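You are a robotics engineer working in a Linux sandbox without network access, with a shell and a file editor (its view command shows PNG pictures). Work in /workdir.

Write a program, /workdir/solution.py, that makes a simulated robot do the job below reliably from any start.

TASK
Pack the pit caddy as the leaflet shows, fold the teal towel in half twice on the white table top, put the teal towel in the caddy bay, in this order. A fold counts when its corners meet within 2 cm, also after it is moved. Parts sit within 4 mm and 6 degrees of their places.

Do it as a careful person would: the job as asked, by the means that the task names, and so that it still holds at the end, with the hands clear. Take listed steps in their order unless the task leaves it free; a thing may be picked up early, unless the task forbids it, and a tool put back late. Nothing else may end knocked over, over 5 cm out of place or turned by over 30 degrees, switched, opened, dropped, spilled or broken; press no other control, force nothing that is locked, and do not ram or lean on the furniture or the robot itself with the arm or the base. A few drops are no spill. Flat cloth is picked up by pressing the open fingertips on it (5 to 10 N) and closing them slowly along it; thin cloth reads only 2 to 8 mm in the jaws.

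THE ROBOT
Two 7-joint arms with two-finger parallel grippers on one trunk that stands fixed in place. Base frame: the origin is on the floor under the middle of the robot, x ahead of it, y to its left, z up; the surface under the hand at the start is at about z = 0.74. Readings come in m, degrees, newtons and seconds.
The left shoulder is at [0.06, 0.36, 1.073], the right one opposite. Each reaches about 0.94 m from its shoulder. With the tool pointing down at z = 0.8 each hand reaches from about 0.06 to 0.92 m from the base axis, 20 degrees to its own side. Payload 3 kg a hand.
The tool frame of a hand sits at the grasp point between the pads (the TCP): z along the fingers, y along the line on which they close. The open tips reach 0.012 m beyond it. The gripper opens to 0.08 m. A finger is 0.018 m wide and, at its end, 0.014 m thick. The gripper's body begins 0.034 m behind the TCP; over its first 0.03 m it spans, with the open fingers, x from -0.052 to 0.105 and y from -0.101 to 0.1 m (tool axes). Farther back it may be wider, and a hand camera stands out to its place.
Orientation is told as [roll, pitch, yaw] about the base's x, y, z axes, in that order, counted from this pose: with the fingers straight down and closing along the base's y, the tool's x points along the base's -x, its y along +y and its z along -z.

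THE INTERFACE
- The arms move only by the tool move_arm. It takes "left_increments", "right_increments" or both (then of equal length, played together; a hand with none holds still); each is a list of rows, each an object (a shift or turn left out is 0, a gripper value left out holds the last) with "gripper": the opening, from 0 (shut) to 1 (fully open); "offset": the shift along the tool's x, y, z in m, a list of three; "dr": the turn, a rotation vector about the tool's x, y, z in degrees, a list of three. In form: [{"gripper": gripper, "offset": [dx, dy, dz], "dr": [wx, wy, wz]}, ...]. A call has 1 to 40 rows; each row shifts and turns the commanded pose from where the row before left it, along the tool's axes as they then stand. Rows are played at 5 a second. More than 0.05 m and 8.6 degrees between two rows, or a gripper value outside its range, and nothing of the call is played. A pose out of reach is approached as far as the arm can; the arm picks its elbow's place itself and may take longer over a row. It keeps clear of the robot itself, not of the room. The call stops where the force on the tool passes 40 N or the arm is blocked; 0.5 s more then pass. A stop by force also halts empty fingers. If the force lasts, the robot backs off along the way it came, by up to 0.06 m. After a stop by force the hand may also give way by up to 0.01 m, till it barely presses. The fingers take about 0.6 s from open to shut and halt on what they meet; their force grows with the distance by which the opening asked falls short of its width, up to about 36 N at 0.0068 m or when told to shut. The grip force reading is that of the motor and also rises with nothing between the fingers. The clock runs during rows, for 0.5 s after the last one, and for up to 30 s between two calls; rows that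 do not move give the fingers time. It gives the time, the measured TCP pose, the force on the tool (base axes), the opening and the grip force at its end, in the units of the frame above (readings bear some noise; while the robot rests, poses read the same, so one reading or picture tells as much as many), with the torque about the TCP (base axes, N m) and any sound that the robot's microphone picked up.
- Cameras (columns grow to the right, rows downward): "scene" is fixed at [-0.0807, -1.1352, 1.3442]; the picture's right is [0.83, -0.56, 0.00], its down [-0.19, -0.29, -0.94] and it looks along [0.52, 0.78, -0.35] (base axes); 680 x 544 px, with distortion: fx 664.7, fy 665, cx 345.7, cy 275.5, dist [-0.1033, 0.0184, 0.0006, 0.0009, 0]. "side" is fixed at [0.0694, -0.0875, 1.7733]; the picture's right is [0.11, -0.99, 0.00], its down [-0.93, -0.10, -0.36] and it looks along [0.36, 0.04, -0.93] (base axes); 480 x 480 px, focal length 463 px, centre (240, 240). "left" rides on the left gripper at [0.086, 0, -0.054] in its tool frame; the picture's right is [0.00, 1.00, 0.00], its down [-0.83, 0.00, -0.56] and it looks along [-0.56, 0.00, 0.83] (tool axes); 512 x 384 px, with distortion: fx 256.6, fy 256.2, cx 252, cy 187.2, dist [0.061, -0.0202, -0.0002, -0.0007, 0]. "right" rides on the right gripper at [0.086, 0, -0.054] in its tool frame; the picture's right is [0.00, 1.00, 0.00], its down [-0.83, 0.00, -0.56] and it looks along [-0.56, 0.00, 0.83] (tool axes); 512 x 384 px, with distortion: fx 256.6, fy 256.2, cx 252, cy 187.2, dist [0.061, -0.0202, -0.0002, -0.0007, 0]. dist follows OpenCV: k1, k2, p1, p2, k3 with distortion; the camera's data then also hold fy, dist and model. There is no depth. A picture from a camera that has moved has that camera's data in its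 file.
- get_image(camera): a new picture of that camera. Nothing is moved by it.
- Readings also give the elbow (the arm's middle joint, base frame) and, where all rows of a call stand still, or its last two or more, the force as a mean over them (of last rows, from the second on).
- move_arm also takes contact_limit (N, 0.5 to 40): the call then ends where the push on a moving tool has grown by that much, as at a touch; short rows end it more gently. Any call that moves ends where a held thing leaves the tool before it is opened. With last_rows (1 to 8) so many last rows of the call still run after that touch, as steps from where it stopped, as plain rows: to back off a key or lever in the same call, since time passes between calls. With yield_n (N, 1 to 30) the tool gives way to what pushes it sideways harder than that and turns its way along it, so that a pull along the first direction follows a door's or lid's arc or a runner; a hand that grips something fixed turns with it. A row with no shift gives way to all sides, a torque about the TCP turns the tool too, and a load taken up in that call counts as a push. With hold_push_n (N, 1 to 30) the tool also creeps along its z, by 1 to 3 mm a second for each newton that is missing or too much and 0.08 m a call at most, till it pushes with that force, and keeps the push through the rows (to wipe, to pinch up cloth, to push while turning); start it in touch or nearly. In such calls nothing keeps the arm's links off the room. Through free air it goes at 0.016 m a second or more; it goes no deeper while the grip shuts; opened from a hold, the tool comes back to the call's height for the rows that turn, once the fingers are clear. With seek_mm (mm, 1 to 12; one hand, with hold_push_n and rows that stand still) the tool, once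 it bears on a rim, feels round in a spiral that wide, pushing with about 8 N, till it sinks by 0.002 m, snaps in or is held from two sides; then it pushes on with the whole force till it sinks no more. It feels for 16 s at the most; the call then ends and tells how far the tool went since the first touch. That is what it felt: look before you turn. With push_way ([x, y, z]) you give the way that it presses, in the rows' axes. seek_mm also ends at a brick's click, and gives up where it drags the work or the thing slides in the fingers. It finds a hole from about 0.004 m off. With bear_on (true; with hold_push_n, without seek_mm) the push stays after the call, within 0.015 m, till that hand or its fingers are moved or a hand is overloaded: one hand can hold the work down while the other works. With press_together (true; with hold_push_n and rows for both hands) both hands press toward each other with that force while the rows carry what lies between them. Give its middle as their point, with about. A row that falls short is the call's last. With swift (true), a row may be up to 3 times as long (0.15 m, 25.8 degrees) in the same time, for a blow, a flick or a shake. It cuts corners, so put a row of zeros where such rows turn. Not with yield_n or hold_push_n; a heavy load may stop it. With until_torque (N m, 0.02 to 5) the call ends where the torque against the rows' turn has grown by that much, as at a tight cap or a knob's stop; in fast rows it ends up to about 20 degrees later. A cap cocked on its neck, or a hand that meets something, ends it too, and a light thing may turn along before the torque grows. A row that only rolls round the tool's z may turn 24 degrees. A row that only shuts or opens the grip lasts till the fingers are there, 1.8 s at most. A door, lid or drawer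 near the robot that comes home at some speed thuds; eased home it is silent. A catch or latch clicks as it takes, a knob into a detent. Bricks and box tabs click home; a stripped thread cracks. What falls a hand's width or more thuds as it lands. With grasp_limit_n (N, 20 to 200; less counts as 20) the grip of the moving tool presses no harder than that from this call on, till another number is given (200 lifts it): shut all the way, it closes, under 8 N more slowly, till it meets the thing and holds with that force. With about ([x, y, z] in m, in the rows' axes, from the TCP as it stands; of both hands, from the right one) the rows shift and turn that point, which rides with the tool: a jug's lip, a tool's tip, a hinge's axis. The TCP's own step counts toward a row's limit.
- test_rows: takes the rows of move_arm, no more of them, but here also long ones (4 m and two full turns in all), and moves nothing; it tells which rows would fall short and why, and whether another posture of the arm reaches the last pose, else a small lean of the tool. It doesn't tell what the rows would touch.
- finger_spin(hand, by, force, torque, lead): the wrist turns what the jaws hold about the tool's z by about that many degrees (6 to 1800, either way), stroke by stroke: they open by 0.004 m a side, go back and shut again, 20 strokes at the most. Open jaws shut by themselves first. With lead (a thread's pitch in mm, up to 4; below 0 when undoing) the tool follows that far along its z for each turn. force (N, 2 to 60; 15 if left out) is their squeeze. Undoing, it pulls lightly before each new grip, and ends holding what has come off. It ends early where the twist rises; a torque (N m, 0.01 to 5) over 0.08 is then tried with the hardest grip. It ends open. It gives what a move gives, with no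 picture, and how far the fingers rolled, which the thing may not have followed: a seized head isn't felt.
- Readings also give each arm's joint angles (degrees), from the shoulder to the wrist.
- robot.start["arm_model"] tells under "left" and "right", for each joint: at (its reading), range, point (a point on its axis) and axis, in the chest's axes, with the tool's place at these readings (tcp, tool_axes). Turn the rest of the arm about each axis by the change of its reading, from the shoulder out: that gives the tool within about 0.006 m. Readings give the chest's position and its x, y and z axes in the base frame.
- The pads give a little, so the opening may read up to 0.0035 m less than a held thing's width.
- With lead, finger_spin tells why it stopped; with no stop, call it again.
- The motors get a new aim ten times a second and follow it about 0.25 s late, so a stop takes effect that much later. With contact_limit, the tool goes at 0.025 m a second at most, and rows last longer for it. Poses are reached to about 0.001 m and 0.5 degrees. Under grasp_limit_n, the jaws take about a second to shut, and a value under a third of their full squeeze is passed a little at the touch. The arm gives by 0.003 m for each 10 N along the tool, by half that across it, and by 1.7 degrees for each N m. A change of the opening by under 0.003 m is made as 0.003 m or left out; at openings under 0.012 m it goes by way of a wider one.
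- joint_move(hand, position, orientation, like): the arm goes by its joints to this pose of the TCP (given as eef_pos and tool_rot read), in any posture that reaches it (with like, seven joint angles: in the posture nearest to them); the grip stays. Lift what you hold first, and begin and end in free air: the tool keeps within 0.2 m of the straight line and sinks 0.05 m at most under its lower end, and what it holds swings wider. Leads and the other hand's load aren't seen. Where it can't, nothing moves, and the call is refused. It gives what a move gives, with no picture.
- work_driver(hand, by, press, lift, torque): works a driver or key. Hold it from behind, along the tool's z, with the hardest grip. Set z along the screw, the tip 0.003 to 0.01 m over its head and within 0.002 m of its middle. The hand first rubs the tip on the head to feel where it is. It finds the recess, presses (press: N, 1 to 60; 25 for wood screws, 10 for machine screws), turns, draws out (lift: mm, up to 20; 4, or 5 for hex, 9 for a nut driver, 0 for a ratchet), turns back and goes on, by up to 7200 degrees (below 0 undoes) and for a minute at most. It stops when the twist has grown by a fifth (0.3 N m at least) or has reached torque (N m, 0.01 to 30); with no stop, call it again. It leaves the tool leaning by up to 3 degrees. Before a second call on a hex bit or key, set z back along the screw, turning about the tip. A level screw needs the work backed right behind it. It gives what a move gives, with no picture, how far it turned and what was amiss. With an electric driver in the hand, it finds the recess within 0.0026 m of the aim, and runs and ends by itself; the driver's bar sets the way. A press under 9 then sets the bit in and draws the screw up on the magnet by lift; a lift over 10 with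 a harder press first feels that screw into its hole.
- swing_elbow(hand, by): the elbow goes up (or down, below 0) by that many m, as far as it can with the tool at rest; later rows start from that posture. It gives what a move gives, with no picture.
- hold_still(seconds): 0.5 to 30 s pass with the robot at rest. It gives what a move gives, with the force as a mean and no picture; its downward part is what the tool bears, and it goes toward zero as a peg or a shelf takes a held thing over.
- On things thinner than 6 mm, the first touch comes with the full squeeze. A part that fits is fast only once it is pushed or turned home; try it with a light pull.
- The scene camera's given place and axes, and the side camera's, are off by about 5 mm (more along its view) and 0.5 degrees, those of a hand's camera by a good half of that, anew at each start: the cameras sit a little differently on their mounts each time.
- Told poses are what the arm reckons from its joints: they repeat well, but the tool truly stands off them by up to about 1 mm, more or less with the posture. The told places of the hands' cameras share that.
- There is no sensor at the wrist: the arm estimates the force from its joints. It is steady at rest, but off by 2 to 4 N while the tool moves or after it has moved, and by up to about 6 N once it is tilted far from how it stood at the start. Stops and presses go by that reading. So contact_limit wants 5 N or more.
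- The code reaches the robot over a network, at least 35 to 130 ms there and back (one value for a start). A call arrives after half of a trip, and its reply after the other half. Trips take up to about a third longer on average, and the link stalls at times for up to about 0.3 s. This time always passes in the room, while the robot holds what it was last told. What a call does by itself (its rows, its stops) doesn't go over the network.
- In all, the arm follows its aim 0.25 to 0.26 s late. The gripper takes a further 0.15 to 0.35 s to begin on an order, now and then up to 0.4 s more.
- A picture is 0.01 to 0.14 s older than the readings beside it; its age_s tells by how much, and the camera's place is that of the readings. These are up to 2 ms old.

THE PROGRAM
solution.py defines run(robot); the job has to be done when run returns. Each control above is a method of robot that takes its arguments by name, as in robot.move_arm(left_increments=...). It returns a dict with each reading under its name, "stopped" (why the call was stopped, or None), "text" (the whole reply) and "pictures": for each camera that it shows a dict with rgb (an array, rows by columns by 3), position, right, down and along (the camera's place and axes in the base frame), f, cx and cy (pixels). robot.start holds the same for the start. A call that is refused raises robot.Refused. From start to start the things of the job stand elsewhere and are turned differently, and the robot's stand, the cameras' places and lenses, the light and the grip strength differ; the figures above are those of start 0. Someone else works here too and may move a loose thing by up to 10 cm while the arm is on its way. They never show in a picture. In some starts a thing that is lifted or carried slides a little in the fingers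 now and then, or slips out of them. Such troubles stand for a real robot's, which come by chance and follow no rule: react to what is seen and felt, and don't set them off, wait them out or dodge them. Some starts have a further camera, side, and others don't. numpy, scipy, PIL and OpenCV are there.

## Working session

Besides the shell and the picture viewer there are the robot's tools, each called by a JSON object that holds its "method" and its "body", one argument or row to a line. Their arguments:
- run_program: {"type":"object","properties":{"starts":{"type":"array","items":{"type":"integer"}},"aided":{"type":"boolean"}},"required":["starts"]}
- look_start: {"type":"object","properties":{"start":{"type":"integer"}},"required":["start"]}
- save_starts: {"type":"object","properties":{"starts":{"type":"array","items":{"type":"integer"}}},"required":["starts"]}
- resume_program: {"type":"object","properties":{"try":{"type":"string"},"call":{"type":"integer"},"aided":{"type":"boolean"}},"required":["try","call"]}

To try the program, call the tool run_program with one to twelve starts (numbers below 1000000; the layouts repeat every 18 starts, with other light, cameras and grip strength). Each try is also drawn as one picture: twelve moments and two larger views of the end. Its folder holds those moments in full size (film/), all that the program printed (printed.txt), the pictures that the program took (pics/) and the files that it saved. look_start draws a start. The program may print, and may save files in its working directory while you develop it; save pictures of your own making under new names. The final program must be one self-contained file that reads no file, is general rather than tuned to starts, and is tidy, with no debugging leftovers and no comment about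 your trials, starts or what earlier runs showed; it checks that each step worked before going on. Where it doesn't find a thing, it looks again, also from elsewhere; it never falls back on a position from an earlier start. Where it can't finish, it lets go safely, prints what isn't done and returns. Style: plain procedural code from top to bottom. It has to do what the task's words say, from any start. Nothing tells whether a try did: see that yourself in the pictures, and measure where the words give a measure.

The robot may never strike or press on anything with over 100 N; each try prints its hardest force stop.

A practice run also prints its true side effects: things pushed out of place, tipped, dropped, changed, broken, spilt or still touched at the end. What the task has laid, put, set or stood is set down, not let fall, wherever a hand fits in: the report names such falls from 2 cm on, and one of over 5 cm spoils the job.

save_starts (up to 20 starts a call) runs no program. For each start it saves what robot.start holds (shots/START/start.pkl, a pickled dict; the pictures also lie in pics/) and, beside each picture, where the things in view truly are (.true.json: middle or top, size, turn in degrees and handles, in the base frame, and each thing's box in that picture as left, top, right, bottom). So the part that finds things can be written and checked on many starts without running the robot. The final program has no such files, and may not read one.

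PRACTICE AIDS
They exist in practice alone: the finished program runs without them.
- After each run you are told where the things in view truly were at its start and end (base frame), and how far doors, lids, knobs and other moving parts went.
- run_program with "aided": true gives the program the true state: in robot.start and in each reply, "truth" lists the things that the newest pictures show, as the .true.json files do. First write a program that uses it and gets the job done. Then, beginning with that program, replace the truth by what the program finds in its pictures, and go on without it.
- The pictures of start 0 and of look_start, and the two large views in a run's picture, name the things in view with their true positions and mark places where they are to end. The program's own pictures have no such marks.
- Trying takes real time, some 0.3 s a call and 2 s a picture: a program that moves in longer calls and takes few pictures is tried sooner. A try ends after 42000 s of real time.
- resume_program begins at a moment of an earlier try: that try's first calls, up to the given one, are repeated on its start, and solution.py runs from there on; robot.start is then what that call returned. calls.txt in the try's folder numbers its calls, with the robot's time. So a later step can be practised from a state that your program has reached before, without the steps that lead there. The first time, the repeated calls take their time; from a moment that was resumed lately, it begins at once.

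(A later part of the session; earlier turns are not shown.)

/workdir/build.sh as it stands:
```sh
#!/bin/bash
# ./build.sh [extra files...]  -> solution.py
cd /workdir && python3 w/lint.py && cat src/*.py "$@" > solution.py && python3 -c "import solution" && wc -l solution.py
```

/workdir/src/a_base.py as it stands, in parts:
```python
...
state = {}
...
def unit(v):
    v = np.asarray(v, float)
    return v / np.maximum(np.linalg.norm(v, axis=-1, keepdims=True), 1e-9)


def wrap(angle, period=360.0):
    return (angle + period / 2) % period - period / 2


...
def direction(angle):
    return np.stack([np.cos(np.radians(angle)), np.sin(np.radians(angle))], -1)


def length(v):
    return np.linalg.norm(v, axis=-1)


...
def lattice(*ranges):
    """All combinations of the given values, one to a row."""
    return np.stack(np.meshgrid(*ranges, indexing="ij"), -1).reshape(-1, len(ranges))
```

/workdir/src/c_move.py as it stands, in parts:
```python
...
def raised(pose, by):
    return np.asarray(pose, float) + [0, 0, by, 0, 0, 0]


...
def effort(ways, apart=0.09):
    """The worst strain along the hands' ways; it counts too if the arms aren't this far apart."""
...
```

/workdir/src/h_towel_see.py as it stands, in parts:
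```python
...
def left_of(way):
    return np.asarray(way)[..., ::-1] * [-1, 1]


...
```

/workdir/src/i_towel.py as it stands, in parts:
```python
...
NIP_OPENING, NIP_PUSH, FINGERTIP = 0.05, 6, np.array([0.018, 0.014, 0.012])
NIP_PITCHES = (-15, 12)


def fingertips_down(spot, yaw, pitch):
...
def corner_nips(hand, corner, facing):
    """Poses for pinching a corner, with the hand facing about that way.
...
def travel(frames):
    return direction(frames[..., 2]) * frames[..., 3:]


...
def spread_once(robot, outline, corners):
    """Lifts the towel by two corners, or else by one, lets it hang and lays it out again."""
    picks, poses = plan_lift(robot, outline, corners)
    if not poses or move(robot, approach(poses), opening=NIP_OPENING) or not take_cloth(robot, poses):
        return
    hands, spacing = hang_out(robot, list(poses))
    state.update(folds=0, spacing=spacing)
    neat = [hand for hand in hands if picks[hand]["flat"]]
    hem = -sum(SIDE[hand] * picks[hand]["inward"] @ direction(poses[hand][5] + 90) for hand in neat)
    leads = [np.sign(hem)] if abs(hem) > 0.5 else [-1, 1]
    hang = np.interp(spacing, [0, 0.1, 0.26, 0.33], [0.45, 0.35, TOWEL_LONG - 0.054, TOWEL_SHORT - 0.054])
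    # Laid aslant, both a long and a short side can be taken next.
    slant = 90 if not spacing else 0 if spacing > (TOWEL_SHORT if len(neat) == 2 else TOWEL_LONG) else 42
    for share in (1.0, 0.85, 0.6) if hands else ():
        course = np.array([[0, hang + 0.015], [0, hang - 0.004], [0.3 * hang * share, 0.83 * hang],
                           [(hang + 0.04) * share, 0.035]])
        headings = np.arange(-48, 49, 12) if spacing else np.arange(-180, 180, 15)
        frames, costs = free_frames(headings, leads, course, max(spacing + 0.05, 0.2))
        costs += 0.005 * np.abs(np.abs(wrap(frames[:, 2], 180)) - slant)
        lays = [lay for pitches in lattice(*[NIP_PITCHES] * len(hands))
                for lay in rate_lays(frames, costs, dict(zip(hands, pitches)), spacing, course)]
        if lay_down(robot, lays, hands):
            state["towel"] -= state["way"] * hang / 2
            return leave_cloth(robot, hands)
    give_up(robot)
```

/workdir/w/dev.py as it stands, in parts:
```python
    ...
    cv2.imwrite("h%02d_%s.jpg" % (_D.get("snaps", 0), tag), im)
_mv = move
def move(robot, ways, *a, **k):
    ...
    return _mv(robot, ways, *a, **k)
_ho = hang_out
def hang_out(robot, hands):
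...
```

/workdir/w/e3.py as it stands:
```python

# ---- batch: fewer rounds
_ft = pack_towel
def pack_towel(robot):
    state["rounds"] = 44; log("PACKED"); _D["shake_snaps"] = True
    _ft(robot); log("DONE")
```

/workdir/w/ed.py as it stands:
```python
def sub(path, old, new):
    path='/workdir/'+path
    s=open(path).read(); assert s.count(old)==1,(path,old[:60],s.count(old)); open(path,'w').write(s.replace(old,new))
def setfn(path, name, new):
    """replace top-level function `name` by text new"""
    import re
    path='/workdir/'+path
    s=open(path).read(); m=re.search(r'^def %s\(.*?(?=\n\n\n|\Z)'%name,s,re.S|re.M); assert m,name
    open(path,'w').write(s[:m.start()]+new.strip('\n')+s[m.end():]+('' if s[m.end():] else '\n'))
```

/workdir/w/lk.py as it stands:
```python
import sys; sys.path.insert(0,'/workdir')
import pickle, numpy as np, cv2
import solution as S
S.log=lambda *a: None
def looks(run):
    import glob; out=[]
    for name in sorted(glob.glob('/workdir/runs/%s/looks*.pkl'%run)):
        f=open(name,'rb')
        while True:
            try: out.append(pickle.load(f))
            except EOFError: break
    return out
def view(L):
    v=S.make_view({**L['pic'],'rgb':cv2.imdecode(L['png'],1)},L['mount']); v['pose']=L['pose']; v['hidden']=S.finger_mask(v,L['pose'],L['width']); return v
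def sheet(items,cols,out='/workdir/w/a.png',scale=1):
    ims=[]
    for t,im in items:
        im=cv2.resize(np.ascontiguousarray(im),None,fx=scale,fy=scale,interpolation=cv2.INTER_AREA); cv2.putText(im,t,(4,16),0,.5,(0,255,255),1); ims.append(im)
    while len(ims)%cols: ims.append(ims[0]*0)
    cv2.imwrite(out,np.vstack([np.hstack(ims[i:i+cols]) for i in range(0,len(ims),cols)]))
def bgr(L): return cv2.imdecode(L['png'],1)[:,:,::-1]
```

View /workdir/w/a.png

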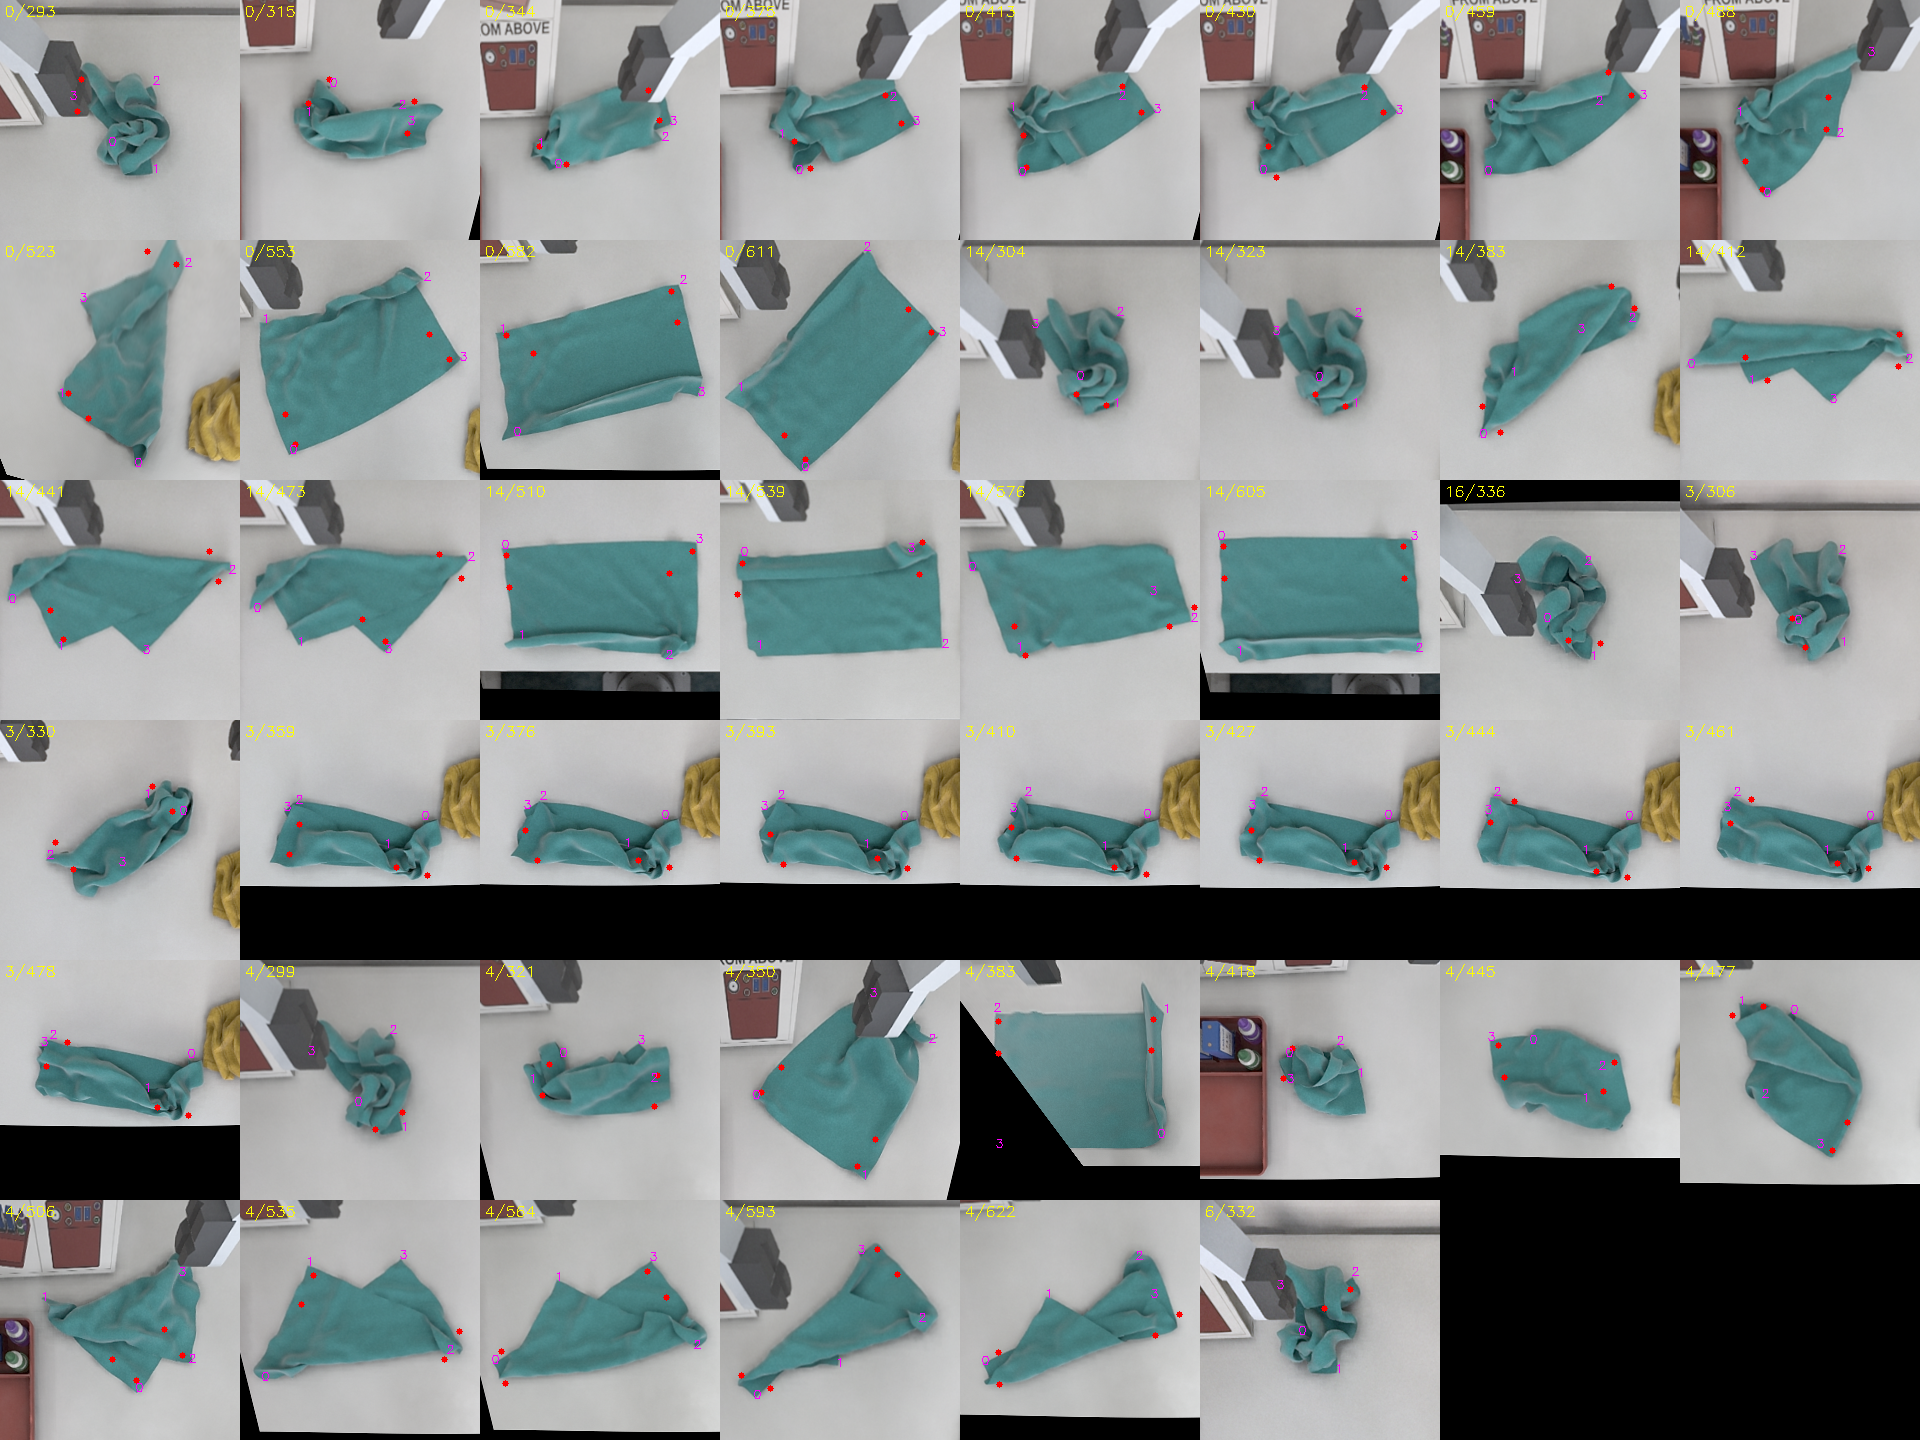

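```bash
cd /workdir/w && python3 - <<'EOF'
from lk import *
S.state.update(table=.74)
for L in (.27,.38):
  for mid in ((.45,-.25),(.55,-.25),(.68,-.25),(.55,0.),(.7,0.)):
    out=[]
    for hd in range(0,181,15):
        d=S.direction(hd); n=S.left_of(d); best=9
        cs={'left':dict(tip=mid+d*L/2,inward=S.unit(-d+n),flat=True,square=True),'right':dict(tip=mid-d*L/2,inward=S.unit(d+n),flat=True,square=True)}
        f={'left':hd+180,'right':hd}
        poses={h:S.corner_nips(h,cs[h],f[h])[o] for h,o in zip(S.HANDS,S.lattice(range(6),range(6)).T)}
        loads=S.effort({h:np.stack([poses[h],S.raised(poses[h],.12)],1) for h in S.HANDS},apart=.11)
        out.append(loads.min())
    print(L,mid,np.round(out,1))
EOF
```

```text
0.27 (0.45, -0.25) [0.8 0.8 0.7 0.6 0.4 0.2 0.2 0.1 0.  0.  0.2 0.6 0.8]
0.27 (0.55, -0.25) [1.2 0.9 0.7 0.4 0.2 0.  0.  0.  0.  0.  0.4 0.9 1.2]
0.27 (0.68, -0.25) [2.1 1.8 1.6 1.3 1.  0.7 0.5 0.3 0.2 0.3 0.7 1.4 1.6]
0.27 (0.55, 0.0) [0.8 0.3 0.  0.  0.  0.  0.  0.  0.  0.  0.  0.3 0.8]
0.27 (0.7, 0.0) [1.4 1.  0.6 0.3 0.1 0.  0.  0.  0.1 0.3 0.6 1.  1.4]
0.38 (0.45, -0.25) [1.1 1.2 1.2 1.  0.7 0.4 0.  0.  0.  0.  0.  0.  0.3]
0.38 (0.55, -0.25) [1.5 1.2 0.8 0.4 0.  0.  0.  0.  0.  0.  0.  0.3 0.9]
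0.38 (0.68, -0.25) [2.5 2.1 1.8 1.4 0.9 0.5 0.2 0.  0.  0.1 0.4 1.2 1.6]
0.38 (0.55, 0.0) [0.6 0.  0.  0.  0.  0.  0.  0.  0.  0.  0.  0.  0.6]
0.38 (0.7, 0.0) [1.5 1.3 0.9 0.6 0.2 0.  0.  0.  0.2 0.6 0.9 1.3 1.5]
```

```bash
cd /workdir/w && python3 - <<'EOF'
from ed import *
I='src/i_towel.py'
sub(I,'''        costs += 0.005 * np.abs(np.abs(wrap(frames[:, 2], 180)) - slant)
''','''        costs += 0.012 * np.abs(np.abs(wrap(frames[:, 2], 180)) - slant)
        costs += 2 * length(frames[:, :2] - travel(frames) * hang / 2 - HANDIEST)
''')
sub(I,'NIP_PITCHES = (-15, 12)\n','NIP_PITCHES = (-15, 12)\nHANDIEST = np.array([0.48, 0.0])  # Round this spot both hands reach best.\n')
EOF
cd /workdir && python3 - <<'EOF'
s=open('w/dev.py').read()
i=s.index('_mv = move'); j=s.index('_ho = hang_out')
open('w/dev.py','w').write(s[:i]+s[j:])
EOF
./build.sh w/dev.py w/e3.py && cd w && python3 t10.py 2>&1 | awk '{printf "%s ", $(NF-2)}'; echo; cd ..
```

```text
dup []
undefined set() shadow {('sight_lines', 'flat'), ('project', 'flat'), ('fill_seat', 'lift'), ('add', 'shift'), ('finger_mask', 'block'), ('seat_goal', 'lift'), ('straight_run', 'run'), ('likeness', 'product')}
unused ['on_level'] long lines 10
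2223 solution.py
90 24 -156 -156 -168 -156 -75 -168 -168 -168 12 -168 90 90 12 12 -180 -180 0 12 12 0 90 90 -24 -24 -24 -24 -24 -24 -24 -24 -24 90 36 -168 12 90 12 -156 -168 36 36 36 36 90 
```

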